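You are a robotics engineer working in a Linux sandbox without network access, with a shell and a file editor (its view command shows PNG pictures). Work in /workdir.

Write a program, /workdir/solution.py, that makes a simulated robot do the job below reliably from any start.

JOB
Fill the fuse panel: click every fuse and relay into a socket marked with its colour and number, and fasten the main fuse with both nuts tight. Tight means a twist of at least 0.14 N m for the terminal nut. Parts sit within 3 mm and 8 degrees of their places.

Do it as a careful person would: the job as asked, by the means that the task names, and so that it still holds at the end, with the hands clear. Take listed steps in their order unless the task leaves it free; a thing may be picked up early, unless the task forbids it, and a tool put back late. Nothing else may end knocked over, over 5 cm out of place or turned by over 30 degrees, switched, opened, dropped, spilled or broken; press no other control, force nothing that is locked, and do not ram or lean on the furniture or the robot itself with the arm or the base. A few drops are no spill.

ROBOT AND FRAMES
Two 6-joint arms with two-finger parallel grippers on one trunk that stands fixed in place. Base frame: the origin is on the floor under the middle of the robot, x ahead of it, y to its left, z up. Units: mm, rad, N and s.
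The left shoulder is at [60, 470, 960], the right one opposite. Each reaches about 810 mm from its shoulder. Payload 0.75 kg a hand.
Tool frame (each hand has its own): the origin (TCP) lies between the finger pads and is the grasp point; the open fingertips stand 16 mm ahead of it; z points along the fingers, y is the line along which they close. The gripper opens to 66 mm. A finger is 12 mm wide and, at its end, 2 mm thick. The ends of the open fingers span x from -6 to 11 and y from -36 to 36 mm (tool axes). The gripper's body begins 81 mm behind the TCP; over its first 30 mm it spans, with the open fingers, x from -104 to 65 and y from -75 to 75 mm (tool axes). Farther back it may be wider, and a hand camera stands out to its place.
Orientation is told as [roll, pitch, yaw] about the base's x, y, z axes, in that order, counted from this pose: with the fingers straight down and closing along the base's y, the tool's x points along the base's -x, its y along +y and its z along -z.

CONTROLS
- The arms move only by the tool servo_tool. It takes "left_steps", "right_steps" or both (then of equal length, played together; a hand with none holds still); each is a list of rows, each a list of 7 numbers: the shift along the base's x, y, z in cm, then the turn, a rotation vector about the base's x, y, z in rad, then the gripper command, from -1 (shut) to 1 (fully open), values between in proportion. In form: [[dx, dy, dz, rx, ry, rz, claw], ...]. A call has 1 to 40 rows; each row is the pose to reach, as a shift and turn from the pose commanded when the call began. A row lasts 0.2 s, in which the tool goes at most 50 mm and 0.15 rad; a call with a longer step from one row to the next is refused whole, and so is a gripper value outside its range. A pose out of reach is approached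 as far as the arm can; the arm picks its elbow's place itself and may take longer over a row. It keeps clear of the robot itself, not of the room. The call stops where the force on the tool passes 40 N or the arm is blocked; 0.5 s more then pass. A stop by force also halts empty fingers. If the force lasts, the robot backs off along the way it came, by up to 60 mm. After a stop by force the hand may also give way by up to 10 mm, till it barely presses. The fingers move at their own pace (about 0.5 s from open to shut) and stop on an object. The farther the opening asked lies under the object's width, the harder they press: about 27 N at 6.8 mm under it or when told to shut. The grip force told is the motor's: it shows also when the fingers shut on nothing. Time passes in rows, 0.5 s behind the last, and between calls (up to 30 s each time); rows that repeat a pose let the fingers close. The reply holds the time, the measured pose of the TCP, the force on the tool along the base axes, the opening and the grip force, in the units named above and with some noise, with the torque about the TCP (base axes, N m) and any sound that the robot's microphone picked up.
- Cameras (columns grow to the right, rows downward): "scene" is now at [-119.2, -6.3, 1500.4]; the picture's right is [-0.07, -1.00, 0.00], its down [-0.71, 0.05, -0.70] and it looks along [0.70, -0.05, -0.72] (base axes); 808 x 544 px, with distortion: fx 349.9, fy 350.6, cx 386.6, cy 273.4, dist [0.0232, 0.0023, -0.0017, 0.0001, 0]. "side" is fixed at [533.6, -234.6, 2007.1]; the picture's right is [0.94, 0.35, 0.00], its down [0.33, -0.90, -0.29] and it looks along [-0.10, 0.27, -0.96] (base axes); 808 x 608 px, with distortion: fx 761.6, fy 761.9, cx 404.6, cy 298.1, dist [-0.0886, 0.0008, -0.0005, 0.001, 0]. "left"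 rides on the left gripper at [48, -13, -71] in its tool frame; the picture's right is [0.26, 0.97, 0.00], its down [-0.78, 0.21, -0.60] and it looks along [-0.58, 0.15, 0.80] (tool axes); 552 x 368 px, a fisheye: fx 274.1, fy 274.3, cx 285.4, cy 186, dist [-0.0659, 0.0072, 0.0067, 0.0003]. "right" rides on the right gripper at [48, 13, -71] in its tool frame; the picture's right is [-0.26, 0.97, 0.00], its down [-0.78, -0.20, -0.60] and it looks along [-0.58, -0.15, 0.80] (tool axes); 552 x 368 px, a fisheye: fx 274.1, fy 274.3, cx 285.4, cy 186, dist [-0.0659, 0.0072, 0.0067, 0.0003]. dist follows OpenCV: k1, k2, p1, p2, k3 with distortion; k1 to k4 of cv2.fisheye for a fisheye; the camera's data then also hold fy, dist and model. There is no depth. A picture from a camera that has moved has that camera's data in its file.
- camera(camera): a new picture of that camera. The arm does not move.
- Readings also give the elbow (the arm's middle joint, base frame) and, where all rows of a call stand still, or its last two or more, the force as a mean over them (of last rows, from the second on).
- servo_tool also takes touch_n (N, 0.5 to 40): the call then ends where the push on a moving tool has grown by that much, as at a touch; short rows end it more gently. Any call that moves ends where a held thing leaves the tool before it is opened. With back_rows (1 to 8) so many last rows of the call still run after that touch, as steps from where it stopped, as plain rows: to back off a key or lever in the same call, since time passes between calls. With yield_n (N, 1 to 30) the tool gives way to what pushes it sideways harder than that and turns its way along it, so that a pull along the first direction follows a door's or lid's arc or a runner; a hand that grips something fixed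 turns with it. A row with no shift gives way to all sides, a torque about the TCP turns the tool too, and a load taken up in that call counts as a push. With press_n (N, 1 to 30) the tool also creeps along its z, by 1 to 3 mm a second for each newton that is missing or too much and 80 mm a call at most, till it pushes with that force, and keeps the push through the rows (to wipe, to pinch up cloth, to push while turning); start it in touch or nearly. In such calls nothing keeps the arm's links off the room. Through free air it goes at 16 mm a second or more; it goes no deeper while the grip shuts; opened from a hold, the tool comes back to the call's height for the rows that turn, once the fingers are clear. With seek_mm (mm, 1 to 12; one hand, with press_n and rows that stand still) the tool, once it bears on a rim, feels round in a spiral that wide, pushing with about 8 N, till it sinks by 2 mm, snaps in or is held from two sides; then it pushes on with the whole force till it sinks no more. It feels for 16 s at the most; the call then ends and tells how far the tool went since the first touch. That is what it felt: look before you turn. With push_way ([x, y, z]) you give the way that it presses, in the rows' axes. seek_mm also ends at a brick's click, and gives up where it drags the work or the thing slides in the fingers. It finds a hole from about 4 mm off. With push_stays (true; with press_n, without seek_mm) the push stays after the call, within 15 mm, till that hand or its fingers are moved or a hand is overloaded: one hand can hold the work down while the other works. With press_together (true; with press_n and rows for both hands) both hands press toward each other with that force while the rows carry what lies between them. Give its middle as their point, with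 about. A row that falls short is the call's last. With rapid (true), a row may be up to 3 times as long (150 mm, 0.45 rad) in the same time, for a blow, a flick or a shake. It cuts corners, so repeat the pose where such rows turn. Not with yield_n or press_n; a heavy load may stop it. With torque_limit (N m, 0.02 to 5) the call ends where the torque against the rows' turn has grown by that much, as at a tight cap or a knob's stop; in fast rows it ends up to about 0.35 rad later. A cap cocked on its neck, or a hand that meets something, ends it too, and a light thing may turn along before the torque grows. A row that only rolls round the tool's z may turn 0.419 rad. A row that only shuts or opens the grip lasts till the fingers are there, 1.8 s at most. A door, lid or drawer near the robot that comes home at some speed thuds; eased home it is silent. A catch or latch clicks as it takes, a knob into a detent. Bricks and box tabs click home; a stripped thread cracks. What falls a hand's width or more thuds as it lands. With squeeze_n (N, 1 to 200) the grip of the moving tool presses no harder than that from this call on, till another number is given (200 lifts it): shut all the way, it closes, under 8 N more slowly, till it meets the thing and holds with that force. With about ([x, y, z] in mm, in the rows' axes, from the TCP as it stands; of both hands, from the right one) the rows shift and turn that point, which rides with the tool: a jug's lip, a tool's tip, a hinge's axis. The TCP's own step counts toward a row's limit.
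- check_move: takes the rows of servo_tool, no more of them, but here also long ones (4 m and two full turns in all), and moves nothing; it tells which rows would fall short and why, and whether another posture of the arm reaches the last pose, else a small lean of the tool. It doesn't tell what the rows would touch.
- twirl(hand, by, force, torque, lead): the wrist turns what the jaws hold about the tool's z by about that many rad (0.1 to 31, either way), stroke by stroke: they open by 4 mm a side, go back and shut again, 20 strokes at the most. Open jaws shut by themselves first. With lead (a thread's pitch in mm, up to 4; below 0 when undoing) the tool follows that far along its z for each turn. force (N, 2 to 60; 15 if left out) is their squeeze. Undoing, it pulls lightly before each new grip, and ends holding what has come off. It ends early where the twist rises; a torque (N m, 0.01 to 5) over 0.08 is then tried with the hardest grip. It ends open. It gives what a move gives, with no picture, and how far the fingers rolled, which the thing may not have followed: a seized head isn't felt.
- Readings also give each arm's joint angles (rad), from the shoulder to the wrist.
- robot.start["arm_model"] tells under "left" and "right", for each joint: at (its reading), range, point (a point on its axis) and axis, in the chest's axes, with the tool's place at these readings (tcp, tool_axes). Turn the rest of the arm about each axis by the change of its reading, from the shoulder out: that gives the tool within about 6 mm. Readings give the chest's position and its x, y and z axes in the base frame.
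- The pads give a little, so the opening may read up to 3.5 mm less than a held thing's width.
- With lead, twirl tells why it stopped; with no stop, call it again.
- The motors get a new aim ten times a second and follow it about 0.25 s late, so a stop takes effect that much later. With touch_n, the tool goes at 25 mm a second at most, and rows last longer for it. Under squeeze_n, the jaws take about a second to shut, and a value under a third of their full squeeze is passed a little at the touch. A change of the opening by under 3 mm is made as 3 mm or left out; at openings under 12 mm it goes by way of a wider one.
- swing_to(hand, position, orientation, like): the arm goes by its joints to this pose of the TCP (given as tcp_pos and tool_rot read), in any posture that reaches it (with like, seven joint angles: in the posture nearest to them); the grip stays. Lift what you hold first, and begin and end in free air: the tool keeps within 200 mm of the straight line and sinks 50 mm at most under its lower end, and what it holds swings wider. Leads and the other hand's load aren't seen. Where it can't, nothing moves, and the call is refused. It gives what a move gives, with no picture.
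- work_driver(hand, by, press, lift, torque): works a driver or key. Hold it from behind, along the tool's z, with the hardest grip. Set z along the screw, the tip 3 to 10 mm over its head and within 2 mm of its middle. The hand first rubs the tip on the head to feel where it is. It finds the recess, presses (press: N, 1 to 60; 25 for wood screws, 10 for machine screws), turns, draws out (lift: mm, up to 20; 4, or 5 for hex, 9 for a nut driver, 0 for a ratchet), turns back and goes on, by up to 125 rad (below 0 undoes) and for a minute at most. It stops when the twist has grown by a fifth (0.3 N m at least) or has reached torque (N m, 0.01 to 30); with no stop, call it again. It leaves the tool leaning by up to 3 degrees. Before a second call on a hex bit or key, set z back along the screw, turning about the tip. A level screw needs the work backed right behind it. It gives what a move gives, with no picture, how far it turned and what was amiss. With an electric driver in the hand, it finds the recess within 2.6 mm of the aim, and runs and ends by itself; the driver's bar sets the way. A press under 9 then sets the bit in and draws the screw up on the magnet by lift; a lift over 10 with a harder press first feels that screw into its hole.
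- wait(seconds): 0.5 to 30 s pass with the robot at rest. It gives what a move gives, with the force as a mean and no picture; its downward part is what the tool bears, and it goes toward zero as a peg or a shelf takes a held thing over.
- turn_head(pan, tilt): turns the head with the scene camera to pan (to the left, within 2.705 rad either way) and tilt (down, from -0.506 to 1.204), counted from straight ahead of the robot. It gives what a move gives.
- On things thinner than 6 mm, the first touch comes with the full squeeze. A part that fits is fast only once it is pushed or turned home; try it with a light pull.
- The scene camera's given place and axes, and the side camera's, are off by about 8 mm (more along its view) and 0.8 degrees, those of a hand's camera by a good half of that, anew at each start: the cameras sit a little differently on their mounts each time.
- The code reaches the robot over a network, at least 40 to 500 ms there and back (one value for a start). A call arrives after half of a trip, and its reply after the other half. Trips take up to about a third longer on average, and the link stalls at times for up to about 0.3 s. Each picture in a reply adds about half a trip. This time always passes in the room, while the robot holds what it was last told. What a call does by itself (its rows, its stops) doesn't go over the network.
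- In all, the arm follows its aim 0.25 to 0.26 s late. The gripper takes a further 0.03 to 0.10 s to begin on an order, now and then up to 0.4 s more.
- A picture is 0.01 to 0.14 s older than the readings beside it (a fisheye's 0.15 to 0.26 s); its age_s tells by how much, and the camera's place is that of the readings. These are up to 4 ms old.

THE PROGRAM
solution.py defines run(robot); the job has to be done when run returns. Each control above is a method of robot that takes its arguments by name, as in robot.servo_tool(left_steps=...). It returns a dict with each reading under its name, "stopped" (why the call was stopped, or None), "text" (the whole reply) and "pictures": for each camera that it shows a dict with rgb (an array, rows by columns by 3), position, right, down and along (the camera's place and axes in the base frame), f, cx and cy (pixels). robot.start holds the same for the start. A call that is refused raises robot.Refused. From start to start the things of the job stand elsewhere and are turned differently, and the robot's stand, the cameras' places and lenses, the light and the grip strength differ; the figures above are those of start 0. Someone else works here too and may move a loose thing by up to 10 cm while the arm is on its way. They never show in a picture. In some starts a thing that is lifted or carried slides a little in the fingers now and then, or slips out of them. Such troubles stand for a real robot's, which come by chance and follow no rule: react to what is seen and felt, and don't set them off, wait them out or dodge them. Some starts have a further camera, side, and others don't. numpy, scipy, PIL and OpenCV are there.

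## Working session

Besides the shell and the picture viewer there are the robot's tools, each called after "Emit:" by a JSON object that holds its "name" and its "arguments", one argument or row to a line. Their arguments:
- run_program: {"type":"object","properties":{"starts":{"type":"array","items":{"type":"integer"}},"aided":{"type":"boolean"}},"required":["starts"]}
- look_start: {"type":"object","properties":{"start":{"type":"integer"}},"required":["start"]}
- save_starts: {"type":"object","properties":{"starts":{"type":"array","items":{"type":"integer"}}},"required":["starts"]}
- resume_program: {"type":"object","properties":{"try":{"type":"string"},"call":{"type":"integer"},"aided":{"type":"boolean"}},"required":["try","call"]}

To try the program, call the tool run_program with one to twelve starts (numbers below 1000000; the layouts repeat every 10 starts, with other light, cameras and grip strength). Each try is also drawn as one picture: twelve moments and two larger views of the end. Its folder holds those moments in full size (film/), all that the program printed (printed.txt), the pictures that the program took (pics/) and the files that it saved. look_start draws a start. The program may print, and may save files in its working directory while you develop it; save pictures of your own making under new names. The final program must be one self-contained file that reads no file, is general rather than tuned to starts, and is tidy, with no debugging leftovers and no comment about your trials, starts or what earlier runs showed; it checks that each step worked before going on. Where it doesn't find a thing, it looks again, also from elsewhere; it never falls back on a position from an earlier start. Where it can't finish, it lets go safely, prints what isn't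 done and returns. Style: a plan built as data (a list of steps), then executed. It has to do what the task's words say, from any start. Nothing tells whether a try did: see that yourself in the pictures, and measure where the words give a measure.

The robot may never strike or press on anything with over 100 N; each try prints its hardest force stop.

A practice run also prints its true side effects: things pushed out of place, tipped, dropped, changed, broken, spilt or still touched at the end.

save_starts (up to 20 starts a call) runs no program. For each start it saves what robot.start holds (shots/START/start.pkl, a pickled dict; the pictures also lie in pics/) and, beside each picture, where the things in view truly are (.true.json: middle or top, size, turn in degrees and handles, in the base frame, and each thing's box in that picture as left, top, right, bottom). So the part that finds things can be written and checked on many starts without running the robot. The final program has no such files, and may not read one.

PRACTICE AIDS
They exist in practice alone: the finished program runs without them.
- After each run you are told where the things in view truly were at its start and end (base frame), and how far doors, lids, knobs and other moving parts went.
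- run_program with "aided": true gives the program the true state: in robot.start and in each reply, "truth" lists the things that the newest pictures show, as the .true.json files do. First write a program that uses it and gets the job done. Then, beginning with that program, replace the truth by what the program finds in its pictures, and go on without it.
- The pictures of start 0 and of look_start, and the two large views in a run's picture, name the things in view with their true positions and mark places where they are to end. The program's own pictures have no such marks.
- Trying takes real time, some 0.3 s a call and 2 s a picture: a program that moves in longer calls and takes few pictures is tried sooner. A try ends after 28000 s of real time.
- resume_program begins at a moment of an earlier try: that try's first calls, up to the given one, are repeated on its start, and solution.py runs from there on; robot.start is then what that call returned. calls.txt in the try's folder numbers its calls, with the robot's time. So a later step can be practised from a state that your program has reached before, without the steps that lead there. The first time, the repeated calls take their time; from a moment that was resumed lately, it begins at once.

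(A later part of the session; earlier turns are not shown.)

```bash
cd /workdir; cat src/m_job.py x_dev.py; cat t46.py
```

```text
# ----------------------------------------------------------------------------------------------
# The job: fitting.
# ----------------------------------------------------------------------------------------------

def socket_pose(index):
    kind, middle, _ = SOCKETS[index]
    return shift(*middle, -POCKET[kind])


class Job(Hands):
    desperate = False                       # whether a part may be slid without knowing that it will help

    def fit_one(self, kind, colour, goal, finish):
        """Brings the handiest loose part of a kind and colour into a place."""
        goals = alike(kind, goal)
        loose = [part for part in self.room.parts if (part.kind, part.colour) == (kind, colour) and part.home is None]
        if len(loose) > 1:
            loose.sort(key=lambda part: 2000 if part.T is None else min(1000, route(self.room, self.arms, part, goals)[1]))
        self.bring(loose[0], goals, finish, self.desperate)

    def press(self, part, goal, force, seek):
        """Feels for the way in and pushes; returns how high the part is left over its goal and whether it clicked."""
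        arm = part.arm
        arm.play([arm.command] * 3, press_n=force, seek_mm=seek, push_way=[0, 0, -1])
        clicked = "snap" in str(arm.reply.get("heard", ""))
        arm.anchor()
        return (arm.tool @ part.H)[2, 3] - goal[2, 3], clicked

    def lift_off(self, part, goal, height):
        """Draws a part that has not gone in straight up again, and sees how the pushing has left it in the fingers."""
        arm = part.arm
        arm.glide(above(arm.tool, height + goal[2, 3] - (arm.tool @ part.H)[2, 3]), 5)
        self.gauge(part, 5.0)

    def click_in(self, part, goal):
        arm, entry = part.arm, POCKET[part.kind] + PINS[part.kind]
        contact = POCKET[part.kind] if part.kind == "cartridge" else PINS[part.kind]
        if not self.hover(part, goal, entry + 5):
            return False
        arm.glide(above(goal @ inv(part.H), contact + 0.5), 4)
        for force in (20, 20, 26):
            height, clicked = self.press(part, goal, force, 3)
            if clicked and height < 5:
                self.release(part)
                part.T = part.home = goal
                return True
            if height > contact - 3:
                break
        self.lift_off(part, goal, entry + 8)
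        return False

    def plug(self, index):
        self.fit_one(SOCKETS[index][0], self.room.labels[index], socket_pose(index), self.click_in)

    def lower_onto_studs(self, part, goal):
        """Lowers the main fuse or a nut over the studs and lets go once it has slid down them."""
        arm = part.arm
        contact = STUD_TOP - goal[2, 3] - (2 if part.kind == "main" else 0)
        if not self.hover(part, goal, contact + 7):
            return False
        arm.glide(above(goal @ inv(part.H), contact - 1), 4)
        for _ in range(2):
            height, _ = self.press(part, goal, 8 if part.kind == "main" else 5, 2.5)
            if height < 3:
                self.gauge(part, 1.5)
                if norm((part.T - goal)[:2, 3]) < 2.5 and (part.T - goal)[2, 3] < 3.5:
                    self.release(part)
                    part.T = part.home = goal
                    return True
        self.lift_off(part, goal, contact + 10)
        return False

    def mount(self):
        self.fit_one("main", "black", MAIN_HOME, self.lower_onto_studs)

    def nut_on(self, stud):
        return next((part for part in self.room.parts if part.kind == "nut" and part.home is not None
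                     and norm(part.home[:2, 3] - STUDS[stud]) < 5), None)

    def fasten(self, stud):
        """Puts a nut on a stud and turns it till it is down on the main fuse and the fingers slip on it."""
        if self.nut_on(stud) is None:
            self.fit_one("nut", "brass", shift(*STUDS[stud], NUT_START), self.lower_onto_studs)
        nut = self.nut_on(stud)
        arm, G, azimuths, opening = plan_strokes(self.room, self.arms, nut)

        def tools(angles, lift=0.0):
            return [shift(*STUDS[stud], nut.T[2, 3] + lift) @ pose(rz(angle)) @ G for angle in angles]

        self.use(arm)
        travel(arm, self.room, tools(azimuths, 15)[0], opening)
        self.look(arm)
        arm.glide(tools(azimuths)[0], 5)
        pitch, held = abs(azimuths[-1] - azimuths[0]) / (2 * np.pi), 0
        for stroke in range(int(2.2 * (NUT_START - NUT_SEAT) / pitch)):
            if stroke % 2 == 0:
                T, fit = fit_part("nut", nut.T, [self.look(arm)], self.room.solids(nut), nut.T, NUT_DOUBT)
                if fit.support > 0.45:
                    nut.T = nut.home = shift(*STUDS[stud], T[2, 3])
            arm.grip(0)
            if abs(arm.opening - 19) > 3:
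                raise Trouble(f"the fingers closed to {arm.opening:.0f} mm on the nut")
            arm.follow([arm.joints_for(T) for T in tools(azimuths, -0.5)], 26)
            twist_felt = np.dot(arm.reply[arm.side + "_moment"], arm.read[:3, 2]) / arm.read[2, 2]
            arm.grip(opening)
            held = held + 1 if nut.T[2, 3] < NUT_SEAT + 1 and twist_felt > TIGHT else max(0, held - 1)
            if held == 3:
                arm.glide(above(arm.tool, 25), 8)
                return
            arm.follow([arm.joints_for(T) for T in tools(azimuths[::-1])], 26)
        raise Trouble("the nut does not come tight")

    def clear_away(self):
        self.empty_hands()
        if self.busy:
            self.withdraw(self.busy)
        self.busy = None


# The job as stages: whether the later ones depend on it, and its steps as (text, action, arguments).
PLAN = [
    (True, [("find the panel", Job.find_panel)]),
    (True, [(f"calibrate the {side} arm", Job.calibrate, side) for side in ("left", "right")]),
    (True, [("read the labels", Job.read_labels)]),
    (True, [("find the parts", Job.find_parts)]),
    (False, [(f"click a {SOCKETS[index][0]} into socket {index + 1}", Job.plug, index)
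             for index in (*range(7, -1, -1), *range(16, 12, -1), *range(12, 7, -1))]),
    (True, [("put the main fuse on its studs", Job.mount)]),
    (False, [(f"fasten nut {stud + 1}", Job.fasten, stud) for stud in (0, 1)]),
]
LAST_STEP = ("clear the hands away", Job.clear_away)


def attempt(job, step):
    """Runs one step; returns None if it worked, else what went wrong, with the hands empty and clear."""
    _, action, *arguments = step
    try:
        action(job, *arguments)
        return None
    except (Trouble, job.robot.Refused) as trouble:
        for remedy in (job.back_off, job.empty_hands) if job.busy else ():
            with contextlib.suppress(Trouble, job.robot.Refused):
                remedy()
        return str(trouble)


def work_through(job, steps):
    """Tries the steps in turn, and those that fail again after the others; returns what is left, with the reasons."""
    undone = dict.fromkeys(steps)
    for turn in range(3):
        job.desperate = turn > 0
        undone = {step: reason for step in undone if (reason := attempt(job, step))}
    return undone


def run(robot):
    job, undone, blocked = Job(robot), {}, False
    for vital, steps in PLAN:
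        left = dict.fromkeys(steps, "an earlier step is missing") if blocked else work_through(job, steps)
        blocked = blocked or (vital and bool(left))
        undone |= left
    undone |= work_through(job, [LAST_STEP])
    for (text, *_), reason in undone.items():
        print(f"Not done: {text} ({reason}).")
# ---- dev only: logging, checkpoints
import pickle, time as _time, traceback, io, os
np.set_printoptions(suppress=True,linewidth=220)
M6=np.array([1,1,1,1e3,1e3,1e3]); _G=globals()
class Rec:
    def __init__(s,robot,n=0): s.robot=robot; s.start=robot.start; s.n=n; s.log=[]; s.t=0; s.Refused=robot.Refused
    def __getattr__(s,name):
        f=getattr(s.robot,name)
        def call(**k):
            r=f(**k); s.n+=1; s.t=r.get('t',s.t)
            s.log.append(dict(n=s.n,name=name,args=k,r={a:b for a,b in r.items() if a not in('pictures','truth','text')}))
            if r.get('heard'): ev('HEARD',r['heard'])
            if r.get('stopped') and 'press_n' not in k: ev('STOP',r['stopped'])
            return r
        return call
class DEV: robot=None; f=None; V=[]; last=None; depth=0; done=[]; stats={}
def ev(*a):
    DEV.f.write(f'{DEV.robot.n} {DEV.robot.t:.0f} '+' '.join(str(x) for x in a)+'\n'); DEV.f.flush(); DEV.stats[a[0]]=DEV.stats.get(a[0],0)+1
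def r1(x,n=1): return ','.join(f'{v:.{n}f}' for v in np.ravel(x))
def r6(T): x=untwist(T); return r1(x[:3])+' '+r1(np.degrees(x[3:]))
def tdesc(T): return 'lean%.0f%s az%.0f'%(np.degrees(np.arccos(np.clip(-T[2,2],-1,1))),'h' if T[2,0]>0 else 'l',np.degrees(heading(-T[:3,2])))
class Pk(pickle.Pickler):
    def persistent_id(s,o):
        if isinstance(o,type) and _G.get(o.__name__) is o and o.__name__!='Rotation': return 'c:'+o.__name__
        if isinstance(o,Rec): return 'robot'
class Up(pickle.Unpickler):
    def persistent_load(s,p): return DEV.robot if p=='robot' else _G[p[2:]]
def checkpoint(job):
    views,job.views=job.views,[]
    for a in job.arms: a.reply={k:v for k,v in a.reply.items() if k not in('pictures','truth')}
    with open(f'c{DEV.robot.n}.pkl','wb') as f: Pk(f).dump((job,DEV.done,DEV.robot.n))
    job.views=views
def wrapm(cls,name,pre=None,post=None):
    f=getattr(cls,name) if cls else _G[name]
    def g(*a,**k):
        x=pre(*a,**k) if pre else None
        r=f(*a,**k)
        if post: post(r,x,*a,**k)
        return r
    if cls: setattr(cls,name,g)
    else: _G[name]=g
def _look(v,x,arm):
    v.n,v.h,v.fits=DEV.robot.n,arm.side,[]; DEV.V.append(v.__dict__ and {'n':v.n}); v.meta=DEV.V[-1]; v.meta.update(h=v.h,q=v.q,opening=v.opening,neutral=v.neutral,fits=v.fits,T=v.T,tool=v.tool,mount=arm.mount)
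wrapm(Arm,'look',post=_look)
def _pf(r,x,arm,v,*a,**k):
    if not hasattr(v,'pf') or r.good>1.3*v.pf[0]: v.pf=(r.good,r.seen,untwist(r.X))
wrapm(None,'fit_panel',post=_pf)
def _look2(v,x,job,arm): v.meta.update(T=v.T,tool=v.tool,pf=v.pf,placed=v.placed,parts=[(p.kind,p.colour,p.T) for p in job.room.parts if p.T is not None]); DEV.view=v
wrapm(Eyes,'look',post=_look2)
def _fit(r,x,kind,T,views,*a,**k):
    DEV.last=r
    if len(views)==1 and hasattr(views[0],'fits'): views[0].fits.append((kind,r[0],r[1].good,r[1].seen))
wrapm(None,'fit_part',post=_fit)
def pfs(v): return 'panel %d/%d %s'%(v.pf[0],v.pf[1],r1(v.pf[2][:3])) if v.pf[1]>30 else ''
wrapm(Eyes,'track',pre=lambda j,p,*a:p.T,post=lambda r,T,j,p,vs,*a:(len(vs)==1 or not r) and ev('track' if r else 'TRACKFAIL',p.name,f'{DEV.last[1].good}/{DEV.last[1].seen}',r1((DEV.last[0]-T)[:3,3]),r1(np.degrees(rotvec(DEV.last[0]@inv(T)))),pfs(vs[-1])))
wrapm(Hands,'gauge',pre=lambda j,p,*a:p.H,post=lambda v,H,j,p,*a:ev('gauge',p.name,'%d/%d'%(v.fits or [(0,0,0,0)])[0][2:],'%d/%d'%max([f[2:] for f in v.fits[1:]] or [(0,0)]),'n%d'%len(v.fits),r6(shift(-FINGERTIP)@p.H@inv(H)@shift(FINGERTIP)),'op',p.arm.opening,pfs(v)))
wrapm(Hands,'pick',pre=lambda j,p,l:ev('pick',p.name,l.arm.side,l.width,r1(p.middle,0),tdesc(l.source@l.G),'sl%.0f'%l.arm.slack(l.source@l.G),'->',r1(l.target[:3,3],0),tdesc(l.target@l.G),'last' if l.last else ''))
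wrapm(Hands,'put_down',pre=lambda j,p,T,*a:ev('put',p.name,r1(T[:3,3],0),tdesc(T@inv(p.H))))
wrapm(Hands,'hover',post=lambda r,x,j,p,T,*h:r or ev('HOVERFAIL',p.name,'sl%.0f'%p.arm.slack(T@inv(p.H))))
wrapm(Hands,'set_aside',pre=lambda j,p:ev('ASIDE',p.name))
wrapm(Job,'lift_off',pre=lambda j,p,*a:ev('LIFTOFF',p.name))
wrapm(Hands,'release',pre=lambda j,p:ev('release',p.name,r6(p.arm.tool@p.H),'F',r1(p.arm.force)))
wrapm(Hands,'drag',pre=lambda j,p,d:ev('DRAG',p.name,r1(p.middle,0)),post=lambda r,x,j,p,d:ev('dragged',r1(p.middle,0)))
wrapm(None,'plan_drag',post=lambda r,x,room,a,p:ev('dragplan',round(r[0],1),*(() if r[1] is None else (tdesc(r[1]),r1(r[2],0),'sl%.0f'%a.slack(r[1])))))
wrapm(None,'plan_strokes',post=lambda r,x,*a:ev('strokes',r[0].side,tdesc(r[1]),len(r[2]),r[3]))
wrapm(Hands,'back_off',pre=lambda j:ev('BACKOFF','op',j.busy.opening))
wrapm(Eyes,'find',pre=lambda j,p,n:ev('FIND',p.name,r1(n,0)),post=lambda r,x,j,p,n:ev('found',r1(p.middle,0),r1(p.T[2,:3],2),p.level))
wrapm(Eyes,'follow_panel',pre=lambda j,M:ev('rebase',r6(M)))
wrapm(Eyes,'recheck_panel',pre=lambda j,a:ev('RECHECK'))
wrapm(None,'detect',post=lambda r,x,p,*a,**k:ev('detect' if r else 'undetected',p.name,r1(p.scores[:3],2),*((r1(p.middle,0),r1(p.T[2,:3],2)) if r else ())))
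wrapm(Eyes,'take_stock',post=lambda r,x,j,v:ev('stock',len(v),[r1(h.T[:2,3],0) for h in j.room.holders],[p.name for p in j.room.parts if p.T is None]))
wrapm(Job,'press',pre=lambda j,p,g,*a,**k:r6(shift(-g[:3,3])@p.arm.tool@p.H@pose(g[:3,:3].T)),post=lambda r,x,j,p,g,*a,**k:ev('press',p.name,tdesc(p.arm.tool),x,'=>',r6(shift(-g[:3,3])@p.arm.tool@p.H@pose(g[:3,:3].T)),'CLICK' if r[1] else '','F',r1(DEV.robot.log[-2]['r'][p.arm.side+'_contact_force'],0),(DEV.robot.log[-2]['r']['stopped'] or '').split(': ',1)[-1].replace('it sank and bears again, or is held from two sides; the commanded pose is now the measured one','sank')[:70]))
def _grip(a,o):
    if o>0 and a.claw==-1 and a.load is None and hasattr(DEV,'view') and DEV.view.fits and DEV.view.fits[-1][0]=='nut': ev('stroke','z%.1f'%DEV.view.fits[-1][1][2,3],'%d/%d'%DEV.view.fits[-1][2:],'tw%.2f'%(np.dot(a.reply[a.side+'_moment'],a.read[:3,2])/a.read[2,2]),'op',a.opening,r1(apply(a.tool,FINGERTIP)),'F',r1(a.force,0))
wrapm(Arm,'grip',pre=_grip,post=lambda r,x,a,o:o==0 and a.load is None and not(DEV.view.fits and DEV.view.fits[-1][0]=='nut' and DEV.view.fits[-1][1][2,3]>3) and ev('grip','op',a.opening,'F',a.reply[a.side+'_grip_force'],r1(apply(a.tool,FINGERTIP))))
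def _tr(s,*a): Exception.__init__(s,*a); ev('TROUBLE',*a)
Trouble.__init__=_tr
_attempt,_run,_Job=attempt,run,Job
def attempt(job,step):
    if step[0] in DEV.done: return None
    if STOP_AT and STOP_AT in step[0] or DEV.robot.t>T_MAX: raise SystemExit
    checkpoint(job); ev('STEP',step[0]); r=_attempt(job,step)
    if r is None: DEV.done.append(step[0])
    else: ev('FAILED',step[0],r)
    return r
RESUME={}; STOP_AT=None; T_MAX=7000
def run(robot):
    DEV.robot=Rec(robot); DEV.f=open('ev.txt','w'); t=_time.time(); global Job
    key=RESUME.get('path')
    if key:
        job,DEV.done,DEV.robot.n=Up(open(key,'rb')).load(); Job=lambda r:job
    try: _run(DEV.robot)
    except SystemExit: pass
    except Exception: ev('CRASH',traceback.format_exc()); print(traceback.format_exc()[-700:])
    finally:
        pickle.dump(dict(V=DEV.V,log=DEV.robot.log),open('log.pkl','wb'))
        print(len(DEV.done),'steps',round(DEV.robot.t),'s',round(_time.time()-t),'real',{k:v for k,v in DEV.stats.items() if k.isupper() and k not in('STEP','HEARD') or k in('press','rebase')})
from bench import *
import collections
def past_fingers(view,P):
    eye, Q = (apply(inv(view.tool), X) for X in (view.eye, P))
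    x, y, z = np.moveaxis(Q[:, None] + (eye - Q)[:, None] * np.linspace(0.005, 0.7, 40)[:, None], -1, 0)
    x0, x1, y0, y1 = (np.interp(-z, -FINGER[:, 0], FINGER[:, k]) for k in range(1, 5))
    y = np.abs(y) - view.opening / 2
    return ~((z < 17) & (x > x0 - 1) & (x < x1 + 1) & (y > y0 - 0.8) & (y < y1 + 1)).any(1)
def fit_held(kind,T,v,sol,frame,sigma,wide=True):
    F=inv(T)@frame; e=part_edges(kind,apply(inv(T),v.eye)); P=apply(T,e[:,0]); e=e[in_sight(v.eye,P,sol)&past_fingers(v,P)]
    if not hasattr(v,'img'): h,v.hidden=v.hidden,v.bare; v.img=v.colour(); v.hidden=h
    sights=[(v,v.img,v.T@T@F,moved(inv(F),e))]
    starts=[None]+([search(sights,sigma,first=1200,cap=CAP)] if wide and len(e) else [])
    fit=max((align(sights,sigma,X,reaches=(3,2,1.5,1.5),floor=.2) for X in starts),key=lambda f:f.good); fit.e=e
    return frame@fit.X@inv(frame)@T,fit
CAP=1.5
def carries():
    out=[]
    for c in cases():
        if c['type']!='held': continue
        if c['k']==1: out.append([])
        if out and (not out[-1] or out[-1][-1]['s']==c['s'] and out[-1][-1]['kind']==c['kind']): out[-1].append(c)
    return [x for x in out if x]
def snap(H,kind,width):
    best=None
    for axis,w,mid,_ in PINCHES[kind]:
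        if w!=width: continue
        a=H[:3,:3]@axis; a=a*np.sign(a[1])
        if best is None or a[1]>best[0][1]: best=(a,mid)
    a,mid=best
    if kind=='nut': return H
    F=shift(FINGERTIP); H=F@pose(rot(np.cross(a,EY)))@inv(F)@H
    return shift(0,-apply(H,mid)[1],0)@H
if __name__=='__main__':
  R=[]; t=time.time()
  for car in carries():
    if car[0]['kind'] not in sys.argv[1].split(','): continue
    H=snap(inv(car[0]['m']['tool'])@car[0]['T'],car[0]['kind'],car[0]['width'])
    for c in car[:7]:
        v=cview(c); sol=csolids(c); ray=FINGERTIP-v.mount[:3,3]; frame=v.tool@pose(ry(np.arctan2(ray[0],ray[2])),FINGERTIP)
        def fitted(turn,doubt): return fit_held(c['kind'],frame@pose(ry(turn))@inv(frame)@v.tool@H,v,sol,frame,doubt)
        T,f=fitted(0,(2,.2,.3,.006,.02,.008))
        T2,f2=max((fitted(a,(3,.3,2,.01,.12,.015)) for a in(0,-.3,.3)),key=lambda r:r[1].support)
        R.append(dict(c=c,T=T,f=(f.good,f.seen),T2=T2,f2=(f2.good,f2.seen),d=untwist(inv(frame)@T@inv(v.tool@H)@frame),d2=untwist(inv(frame)@T2@inv(v.tool@H)@frame),e=f.e,e2=f2.e))
        if f2.support>f.support+.17 and f2.good>f.good: T=T2; R[-1]['slid']=1
        H=inv(v.tool)@T
  pickle.dump(R,open('v/held.pkl','wb')); print(len(R),time.time()-t)
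  for key in sorted({(r['c']['kind'],r['c']['colour']) for r in R}):
    X=[r for r in R if (r['c']['kind'],r['c']['colour'])==key]; s=[r['f'][0]/max(r['f'][1],1) for r in X]; g=[r['f2'][0]/max(r['f2'][1],1)-a for r,a in zip(X,s)]
    print(key,len(X),'support',np.percentile(s,(0,5,25,50)).round(2),'good',np.percentile([r['f'][0] for r in X],(5,50)),'gain',np.percentile(g,(50,90,97,100)).round(2),'depth2',np.percentile([r['d2'][2] for r in X],(16,50,84)).round(1),'lat',np.percentile([abs(r['d'][0]) for r in X if r['c']['k']>1 and not r['c']['pressed']],(50,90,100)).round(1))
  R.sort(key=lambda r:r['f'][0]/max(r['f'][1],1)-r['f2'][0]/max(r['f2'][1],1)); ims=[]
  for r in R[:12]:
    c=r['c']; v=cview(c)
    for T,f,e,d in((r['T'],r['f'],r['e'],r['d']),(r['T2'],r['f2'],r['e2'],r['d2'])):
        im,pr=zoom(v,apply(r['T'],(0,0,12)),27,230,up=-v.T[1,:3]); im=255*(np.clip(im,0,255)/255)**.7; dots(im,pr(apply(T,e[:,0])),r=1); cv2.putText(im,f"{v.n} k{c['k']}p{c['pressed']} {f[0]}/{f[1]}",(2,12),0,.45,(255,255,255),1); cv2.putText(im,f"{d[0]:.1f} {d[2]:.1f} {np.degrees(d[4]):.0f}",(2,222),0,.45,(255,255,255),1); ims.append(im)
  save('o',grid(ims,6))
```

```bash
cd /workdir; cat bench.py; echo ------; cat sm.py; echo -----; cat e.sh; echo ----; cat ov.py; echo ----; cat t42.py; echo ----; cat t43.py; echo; echo ----; cat dev.py; cat ed.py
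```

```text
from ov import *
def pics_of(run,s):
    d=f'/workdir/runs/{run:03d}_start{s}/pics/'
    calls=[int(l.split()[0]) for l in open(d+'../calls.txt') if 'camera' in l]; pics=sorted((f[:-4] for f in glob.glob(d+'*.png') if not os.path.basename(f).startswith('000_') and re.match(r'\d+_(left|right|scene|side)\.png',os.path.basename(f))),key=lambda f:int(os.path.basename(f).split('_')[0]))
    return dict(zip(calls[::-1],pics[::-1]))
def build(runs):
    C=[]
    for run,s in runs:
        L=getlog(run,s); M={m['n']:m for m in L['V']}; P=pics_of(run,s); pressed=k=0; width=None; fresh=True
        for l in open(f'/workdir/runs/{run:03d}_start{s}/ev.txt'):
            e=l.split()
            if len(e)<3 or not e[0].isdigit(): continue
            n=int(e[0])
            if e[2]=='grip': pressed=k=0
            if e[2]=='press': pressed+=1
            if e[2]=='pick': width=float(e[6])
            if e[2] in('gauge','track','TRACKFAIL') and n in M and M[n]['fits'] and 'parts' in M[n]:
                m=M[n]; kind={'cart':'cartridge'}.get(e[4],e[4]); f=m['fits'][0]
                if f[0]!=kind or (e[2]!='gauge' and len(m['fits'])==0): continue
                same=[i for i,p in enumerate(m['parts']) if p[:2]==(kind,e[3])]
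                if not same: continue
                i=min(same,key=lambda i:norm(m['parts'][i][2][:3,3]-f[1][:3,3]))
                if norm(m['parts'][i][2][:3,3]-f[1][:3,3])>15: continue
                k+=e[2]=='gauge'
                C.append(dict(run=run,s=s,n=n,type='held' if e[2]=='gauge' else 'rest',kind=kind,colour=e[3],T=m['parts'][i][2],others=[p for j,p in enumerate(m['parts']) if j!=i],pic=P[n],m={a:m[a] for a in('q','opening','neutral','T','tool','h','mount','fits')},pressed=pressed,k=k,width=width,fail=e[2]=='TRACKFAIL'))
    return C
def cview(c):
    m=c['m']; v=View(loadpic(c['pic'])); v.bare=v.hidden.copy(); v.q,v.opening,v.neutral,v.T,v.tool,v.h,v.mount,v.meta=m['q'],m['opening'],m['neutral'],m['T'],m['tool'],m['h'],m['mount'],m; v.n=f"{c['s']}:{c['n']}"
    for finger in apply(inv(v.mount), finger_points(v.opening, FINGER[:, 0])[:, :, :4]):
        for a, b in zip(finger, finger[1:]): v.hidden |= v.cover(np.r_[a, b])
    return v
def csolids(c):
    r=Room(); r.parts=[Part(*p) for p in c['others']]; return r.solids()
def cases(): return pickle.load(open('/workdir/bench.pkl','rb'))
if __name__=='__main__':
    import collections
    C=build([(13,s) for s in(1,2,4)]+[(14,s) for s in(20,24,25,26,27,28,29)]); pickle.dump(C,open('bench.pkl','wb'))
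    print(len(C),sorted(collections.Counter((c['type'],c['kind'],c['colour']) for c in C).items()))
------
import sys,glob,collections,re
AB={'TROUBLE':'T','LIFTOFF':'L','FIND':'F','TRACKFAIL':'t','DRAG':'D','ASIDE':'A','HOVERFAIL':'H','RECHECK':'R','rebase':'b','STOP':'S','FAILED':'X','CRASH':'CRASH','pick':'p','press':'i'}
def short(t):
    t=' '.join(t); m=re.match(r'click a (\w)\w+ into socket (\d+)',t)
    return m.group(1)+m.group(2) if m else {'put':'main','fas':'nut'+t[-1],'cle':'end','cal':'cal','fin':'find','rea':'lab','ins':'insp'}.get(t[:3],t[:6])
for d in sorted(glob.glob(f'/workdir/runs/{int(sys.argv[1]):03d}_start*')):
    try: E=[l.split() for l in open(d+'/ev.txt')]
    except Exception: print(d[-8:],'no log'); continue
    E=[e for e in E if len(e)>2 and e[0].isdigit()]; st=[i for i,e in enumerate(E) if e[2]=='STEP']+[len(E)-1]; out=[]
    for a,b in zip(st,st[1:]):
        c=collections.Counter(AB[e[2]] for e in E[a:b+1] if e[2] in AB); name=short(E[a][3:]); dt=float(E[b][1])-float(E[a][1])
        odd={k:v for k,v in c.items() if k not in'pi' or v>2}
        if odd: out.append(f"{name}@{E[a][0]}:{dt:.0f}s "+''.join(f'{k}{v if v>1 else ""}' for k,v in c.items()))
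    print(d.split('_start')[1],f'[{E[-1][1]}s]',' | '.join(out))
-----
#!/bin/bash
# e.sh run start from to [grep -v pattern]
awk -v a=$3 -v b=$4 '$1>=a && $1<=b' /workdir/runs/$(printf %03d $1)_start$2/ev.txt | grep -Ev "${5:-^zzz}" | sed 's/ cartridge/ cart/; s/stopped in row [0-9]* ([a-z]* hand)//' | cut -c1-${6:-190}
----
from dev import *
import os,re
def getlog(run,s): return pickle.load(open(f'/workdir/runs/{run:03d}_start{s}/log.pkl','rb'))
def getview(run,s,m):
    d=f'/workdir/runs/{run:03d}_start{s}/pics/'
    calls=[int(l.split()[0]) for l in open(d+'../calls.txt') if 'camera' in l]; pics=sorted((f[:-4] for f in glob.glob(d+'*.png') if not os.path.basename(f).startswith('000_') and re.match(r'\d+_(left|right|scene|side)\.png',os.path.basename(f))),key=lambda f:int(os.path.basename(f).split('_')[0]))
    v=View(loadpic(pics[calls.index(m['n'])-len(calls)])); v.bare=v.hidden.copy(); v.q,v.opening,v.neutral,v.T,v.tool,v.h,v.n=m['q'],m['opening'],m['neutral'],m['T'],m['tool'],m['h'],m['n']; v.mount=m['mount']; v.meta=m
    for finger in apply(inv(v.mount), finger_points(v.opening, FINGER[:, 0])[:, :, :4]):
        for a, b in zip(finger, finger[1:]): v.hidden |= v.cover(np.r_[a, b])
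    return v
def views(run,s,ns):
    L=getlog(run,s); M={m['n']:m for m in L['V']}; return [getview(run,s,M[n]) for n in ns]
def overlay(v,k=2,panel=True):
    im=cv2.resize(v.rgb,None,fx=k,fy=k,interpolation=cv2.INTER_CUBIC)
    if panel:
        P=np.concatenate([LABEL_EDGES]+SOCKET_EDGES)[:,0]; P=P[apply(v.T,P)[:,2]>5]; draw(v,P,im,k,(0,255,255),1)
    for kind,T,g,n in v.meta['fits'][-1:]:
        e=part_edges(kind,apply(inv(T),v.eye)); draw(v,apply(T,e[:,0]),im,k,(255,0,255),1)
    cv2.putText(im,str(v.n),(5,20),0,.7,(255,255,255),2)
    return im
def crop(v,half=26,px=420,fit=-1,T=None,kind=None):
    if T is None: kind,T,g,n=v.meta['fits'][fit]
    c=apply(T,(0,0,5)); im,pr=zoom(v,c,half,px,up=-v.T[1,:3]); e=part_edges(kind,apply(inv(T),v.eye))
    dots(im,pr(apply(T,e[:,0])),r=1); cv2.putText(im,str(v.n),(5,20),0,.7,(255,255,255),2); return im
if __name__=='__main__':
    run,s=int(sys.argv[2]),int(sys.argv[3]); V=views(run,s,[int(x) for x in sys.argv[4:]])
    if sys.argv[1]=='full': save('o',grid([overlay(v,1.5 if len(V)>1 else 2.5) for v in V],min(2,len(V))))
    else: save('o',grid([crop(v) for v in V],min(4,len(V))))
def survey_views(run,s):
    ev=[l.split() for l in open(f'/workdir/runs/{run:03d}_start{s}/ev.txt')]
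    a=[int(e[0]) for e in ev if e[2:]==['STEP','find','the','parts']][0]; b=[int(e[0]) for e in ev if e[2]=='stock'][0]
    L=getlog(run,s); return [getview(run,s,m) for m in L['V'] if a<m['n']<=b]
----
from bench import *
import collections
C=[c for c in cases() if c['type']==sys.argv[1] and c['kind'] in sys.argv[2].split(',')]
rng=np.random.default_rng(0); R=[]
seen=collections.Counter(); D=[]
for c in C:
    key=(c['run'],c['s'],c['kind'],c['colour']); seen[key]+=1
    if seen[key]<=8: D.append(c)
t=time.time()
for c in D:
    v=cview(c); sol=csolids(c); mid=apply(c['T'],SOLIDS[c['kind']][0].T[:3,3]); out=[]
    for k in range(4):
        d=rng.normal(size=2)*2 if k else np.zeros(2); T0=shift(*d,0)@c['T']
        T,f=fit_part(c['kind'],T0,[v],sol,shift(mid),(3,3,1,.005,.005,.08)); out.append((T,f))
    best=max(out,key=lambda o:o[1].good); ray=unit(mid-v.eye)
    dev=[norm(np.cross(apply(T,SOLIDS[c['kind']][0].T[:3,3])-apply(best[0],SOLIDS[c['kind']][0].T[:3,3]),ray)) for T,f in out]
    R.append((c,best[0],best[1].good,best[1].seen,sum(d>.8 for d in dev),[f.support for (T,f),d in zip(out,dev) if d>.8]))
print(len(R),'t/fit',(time.time()-t)/len(R)/4)
for key in sorted({(r[0]['kind'],r[0]['colour']) for r in R}):
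    X=[r for r in R if (r[0]['kind'],r[0]['colour'])==key]; s=[r[2]/max(r[3],1) for r in X]
    print(key,len(X),'support pct',np.percentile(s,(5,25,50,75)).round(2),'good',np.percentile([r[2] for r in X],(5,50)),'miss',sum(r[4] for r in X),'false sup',np.round(sorted(sum((r[5] for r in X),[]))[-4:],2))
R.sort(key=lambda r:r[2]/max(r[3],1)-.1*r[4]); ims=[]
for c,T,g,n,m,_ in R[:int(sys.argv[3])]:
    v=cview(c); im,pr=zoom(v,apply(T,(0,0,12)),27,230,up=-v.T[1,:3]); im=255*(np.clip(im,0,255)/255)**.7; dots(im,pr(apply(T,part_edges(c['kind'],apply(inv(T),v.eye))[:,0])),r=1); cv2.putText(im,f'{v.n} {g}/{n} m{m}',(2,12),0,.45,(255,255,255),1); ims.append(im)
save('o',grid(ims,6))
----
from ov import *
def cal_views(run,s):
    ev=[l.split() for l in open(f'/workdir/runs/{run:03d}_start{s}/ev.txt')]
    a=[int(e[0]) for e in ev if e[2:]==['STEP','find','the','parts']][0]
    L=getlog(run,s); V=[getview(run,s,m) for m in L['V'] if m['n']<=a]; out=[]
    for h in('left','right'):
        W=[v for v in V if v.h==h]; n=[m['neutral'] for m in L['V'] if m['h']==h and m['neutral'] is not None][0]
        for v in W:
            v.neutral=n; f=fit_panel(type('A',(),dict(mount=v.mount)),v,[14]*3+[.04]*3,wide=True)
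            if f.support>.6: v.T=inv(v.tool@inv(f.X)@v.mount); out.append(v)
    return out
if __name__=='__main__':
  rows=[]
  for run,s in [(14,20),(14,24),(14,25),(14,26),(14,27),(14,28),(14,29),(13,1),(13,2),(13,4)]:
    V=cal_views(run,s); pickle.dump([(v.n,v.T) for v in V],open(f'v/cal{s}.pkl','wb'))
    patch = ground(np.linspace(-5.5, 5.5, 16), np.linspace(-9.5, 9.5, 26), 0); cols=read_labels(V); txt=[]; ims=[]
    for (_,_,label),col in zip(SOCKETS,cols):
        raw = seen_values(V, [view.rgb for view in V], patch + (*label, 0)); rgb = raw / np.array([view.neutral for view in V])[:, None, None]
        mean = rgb[raw.max(-1) < 240].mean(0); h,sa,va=cv2.cvtColor(mean[None, None], cv2.COLOR_RGB2HSV)[0, 0]; txt.append(f'{col[:2]}{h:.0f}/{sa:.2f}')
        big=seen_values(V,[v.rgb for v in V],ground(np.linspace(9,-9,54),np.linspace(13,-13,78),0)+(*label,0)); ims.append(np.nanmedian(big,0))
    print(s,len(V),' '.join(txt)); rows+=ims
  save('o',grid(rows,17))

----
import pickle, json, glob, sys, time
for _f in sorted(glob.glob('/workdir/src/[a-y]_*.py')): exec(compile(open(_f).read(),_f,'exec'))
np.set_printoptions(suppress=True,linewidth=180)
def save(n,im): cv2.imwrite(f'/workdir/v/{n}.png',np.ascontiguousarray(np.clip(np.nan_to_num(im),0,255).astype(np.uint8)[...,::-1] if im.ndim==3 else im))
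def grid(ims,n):
    ims=[np.clip(np.nan_to_num(i),0,255).astype(np.uint8) for i in ims]; h=max(i.shape[0] for i in ims); w=max(i.shape[1] for i in ims)
    ims=[np.pad(i,((0,h-i.shape[0]),(0,w-i.shape[1]),(0,0))) for i in ims]
    while len(ims)%n: ims.append(ims[0]*0)
    return np.vstack([np.hstack(ims[i:i+n]) for i in range(0,len(ims),n)])
def start(s): return pickle.load(open(f'/workdir/shots/{s}/start.pkl','rb'))
def loadpic(path):
    p=json.load(open(path+'.json')); p['rgb']=cv2.imread(path+'.png')[...,::-1].copy(); return p
class FakeRobot:
    def __init__(s,n): s.start=start(n)
def fat(d):
    v=View.__new__(View); v.__dict__.update(d); v.rgb=v.rgb.astype(np.float32)
    r,c=np.indices(v.rgb.shape[:2]); v.bare=np.hypot(c-v.c[0],r-v.c[1])>.99*v.f[0] if v.fisheye else np.zeros(r.shape,bool); v.hidden=v.bare.copy(); v.likeness={}; return v
def loadarm(s,h,state):
    a=Arm(FakeRobot(s if s<20 else s%10),h); a.__dict__.update(state); return a
def load(run,s):
    D=pickle.load(open(f'/workdir/runs/{run:03d}_start{s}/log.pkl','rb'))
    D['V']=[fat(v) for v in D['V']]; D['arms']={h:loadarm(s,h,a) for h,a in D['arms'].items()}
    for v in D['V']:
        if hasattr(v,'h'): T,tool=v.T,v.tool; D['arms'][v.h].locate(v); v.T,v.tool=T,tool
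    for h in D['arms']:
        V=[v for v in D['V'] if getattr(v,'h',0)==h]
        if V and getattr(V[0],'neutral',None) is None and any(v.tag=='cal' for v in V):
            g=panel_grey([v for v in V if v.tag=='cal'])
            for v in V: v.neutral=g
    return D
CENTRE={s:((478,132) if s in(1,4,6,7,8,9) else (573,31) if s==3 else (530,82)) for s in range(10)}
def true_parts(s):
    parts=[]
    for t in truth(s%10):
        k=t['name'].split(); kind='main' if k[0]=='main' else k[1]; c=np.array(t['centre'])-(*CENTRE[s%10],830); yaw=np.radians(t['yaw'])
        if kind=='blade': T=pose(rz(yaw)@ry(np.pi/2)@rz(np.pi/2),c+(0,0,.5))@shift(0,0,-5)
        elif kind=='main': T=pose(rz(yaw),c-(0,0,7))
        else: T=pose(rz(yaw+np.pi/2),(*c[:2],-25 if kind=='cartridge' else -11))
        parts.append(Part(kind,'black' if kind=='main' else k[0],T))
    g=[p for p in parts if p.name=='green cartridge'][0]; F=pose(g.T[:3,:3],g.T[:3,3]*(1,1,0))
    parts+=[Part('relay','blue',F@shift(0,48,-11)),Part('relay','black',F@shift(54,0,-11)),Part('nut','brass',F@shift(163,32,-11)),Part('nut','brass',F@shift(163,-32,-11))]
    return parts,F@shift(77,0,0)
def best_views(V,c,n=2,solids=()):
    ok=[v for v in V if shows(v,np.array([c]),solids,330)[0]]
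    return sorted(ok,key=lambda v:norm(v.eye-c)/-unit(c-v.eye)[2])[:n]
def ortho(v,c,half,res,z=None,yaw=0):
    t=np.arange(-half,half,res); P=ground(-t,-t,0)@rz(yaw).T+np.array([c[0],c[1],c[2] if z is None else z]); return sample(v.rgb,v.pixels(P))
def draw(v,P,im=None,k=1,col=(255,0,255),r=1):
    if im is None: im=cv2.resize(v.rgb,None,fx=k,fy=k,interpolation=cv2.INTER_CUBIC)
    for u in (v.pixels(np.reshape(P,(-1,3)))+.5)*k-.5: cv2.circle(im,tuple(int(round(x)) for x in u),r,col,-1)
    return im
def zoom(v,c,half,px=300,up=(0,0,1.)):
    """pinhole view from the camera toward world point c; returns image, projector"""
    c=np.array(c,float); d=unit(c-v.eye); r=unit(np.cross(d,up)); dn=np.cross(d,r); t=(np.arange(px)+.5)/px*2*half-half
    P=c+t[None,:,None]*r+t[:,None,None]*dn; uv=v.pixels(P).astype(np.float32)
    im=cv2.remap(v.rgb,uv[...,0],uv[...,1],cv2.INTER_CUBIC); D=norm(c-v.eye)
    def pr(Q):
        Q=np.reshape(Q,(-1,3))-v.eye; s=D/(Q@d); return np.c_[(Q@r)*s,(Q@dn)*s]/(2*half)*px+px/2-.5
    return im,pr
def dots(im,uv,col=(255,0,255),r=1):
    for u in uv: cv2.circle(im,tuple(int(round(x)) for x in u),r,col,-1) if r else im.__setitem__((np.clip(int(round(u[1])),0,len(im)-1),np.clip(int(round(u[0])),0,im.shape[1]-1)),col)
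    return im
def relocate(D):
    for v in D['V']: D['arms'][v.h].locate(v)
def truth(s): return json.load(open(glob.glob(f'/workdir/shots/{s}/pics/*scene.true.json')[0]))['things']
def recal(D):
    for h,a in D['arms'].items():
        if a.sightings: a.sightings=[x[:3] for x in a.sightings]; a.calibrate(D['Tp'])
    relocate(D)
def mosaic(V,xs,ys,z):
    P=ground(xs,ys,z); acc=[]; 
    for v in V:
        im=v.rgb.copy(); im[v.hidden]=np.nan; x=sample(im,v.pixels(P)); d=P-v.eye; x[(apply(v.T,P)[...,2]<10)|(-unit(d)[...,2]<.6)|(norm(d,axis=-1)>230)]=np.nan; acc.append(x)
    import warnings; warnings.simplefilter('ignore')
    return np.nanmedian(acc,0)
def sub(f,a,b):
    f='/workdir/'+(f if '/' in f or f.endswith('.py') else 'src/'+f+'.py'); s=open(f).read(); assert s.count(a)==1,(f,s.count(a),a); open(f,'w').write(s.replace(a,b))
def between(f,a,b,new):
    f='/workdir/'+(f if '/' in f or f.endswith('.py') else 'src/'+f+'.py'); s=open(f).read(); assert s.count(a)==1,(f,s.count(a),a); i=s.index(a); j=len(s) if b is None else s.index(b,i+1); open(f,'w').write(s[:i]+new+s[j:])
```

```bash
cd /workdir; python sm.py 14 | cut -c1-260 | head -80; ls runs; du -sh runs; free -m; nproc
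```

```text
20 [3923s] b6@161:7s DTX | b4@182:168s p2i6L | b2@259:124s DFp2i3 | b1@302:91s p3Hti2 | r17@341:81s pi3 | r14@415:1348s p4t6F7T3D4X | c13@963:710s p9T4i22L10t2DAX | c12@1174:310s p7T16bHt2FDX | c11@1325:373s pT28A4X
21 [230s] 
22 [253s] 
23 [266s] 
24 [3818s] b5@195:145s p5t2F2i2 | r14@444:51s p2Ti | c12@486:808s pt4F3DT2X | c10@878:87s p3Ti | c9@919:920s p2t4D2F3T2X | c12@1307:815s F5p3t3T2DX
25 [4546s] find@51:225s t2 | b8@174:153s p7Tti | b4@335:237s p3i8L2 | b3@406:104s p2i3 | r17@505:3340s p11t30F20b64i3LAT8D4X
26 [3415s] b7@142:103s p2i2L | r17@339:120s p2i2L | r14@435:101s p3Ti | c12@513:221s pi10L3 | c10@581:121s p15t13i | c9@642:676s p14t11T2i25L9AX | main@828:65s p2Ti | nut1@855:479s pi5L2 | nut2@1063:177s pi5L2TX | nut2@1117:220s TX | nut2@1224:59s TX
27 [4438s] b5@265:1250s p3i55L19AtFTX | b1@589:115s p2i4L | r17@632:108s p2i2L | r14@729:2105s p6T6i27L9H2A2t5F10D4X
28 [4562s] b6@175:109s DFp2i2 | b2@283:113s p2i3 | r14@422:1202s p5t3F5T4SDX | c10@976:368s p2tT27A4X | c9@1173:224s p24t25F4TAX | r14@1255:1371s F7t9D4T3X
29 [3621s] b4@226:85s p3tFi | b3@266:89s p2i2L | r17@351:101s p2i2L | r15@411:95s p3Ti | r14@454:559s p6i19L15TAX | c13@648:102s p2i3 | c12@687:768s pi33L23TAX | c10@924:75s p3ti | r14@978:88s pi3L2 | c12@1010:114s p4Tti2 | nut2@1248:401s pbi3L
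002_start0
003_start0
004_start0
004_start14
005_start0
005_start14
005_start3
005_start8
006_start0
006_start1
006_start3
006_start6
007_start1
008_start4
008_start8
009_start0
009_start8
010_start8
011_start8
012_start0
012_start1
012_start2
012_start3
012_start4
012_start5
012_start6
012_start7
012_start8
012_start9
013_start1
013_start2
013_start4
014_start20
014_start21
014_start22
014_start23
014_start24
014_start25
014_start26
014_start27
014_start28
014_start29
2.6G	runs
               total        used        free      shared  buff/cache   available
Mem:            3984         344        3297          13         581        3640
Swap:              0           0           0
2
```

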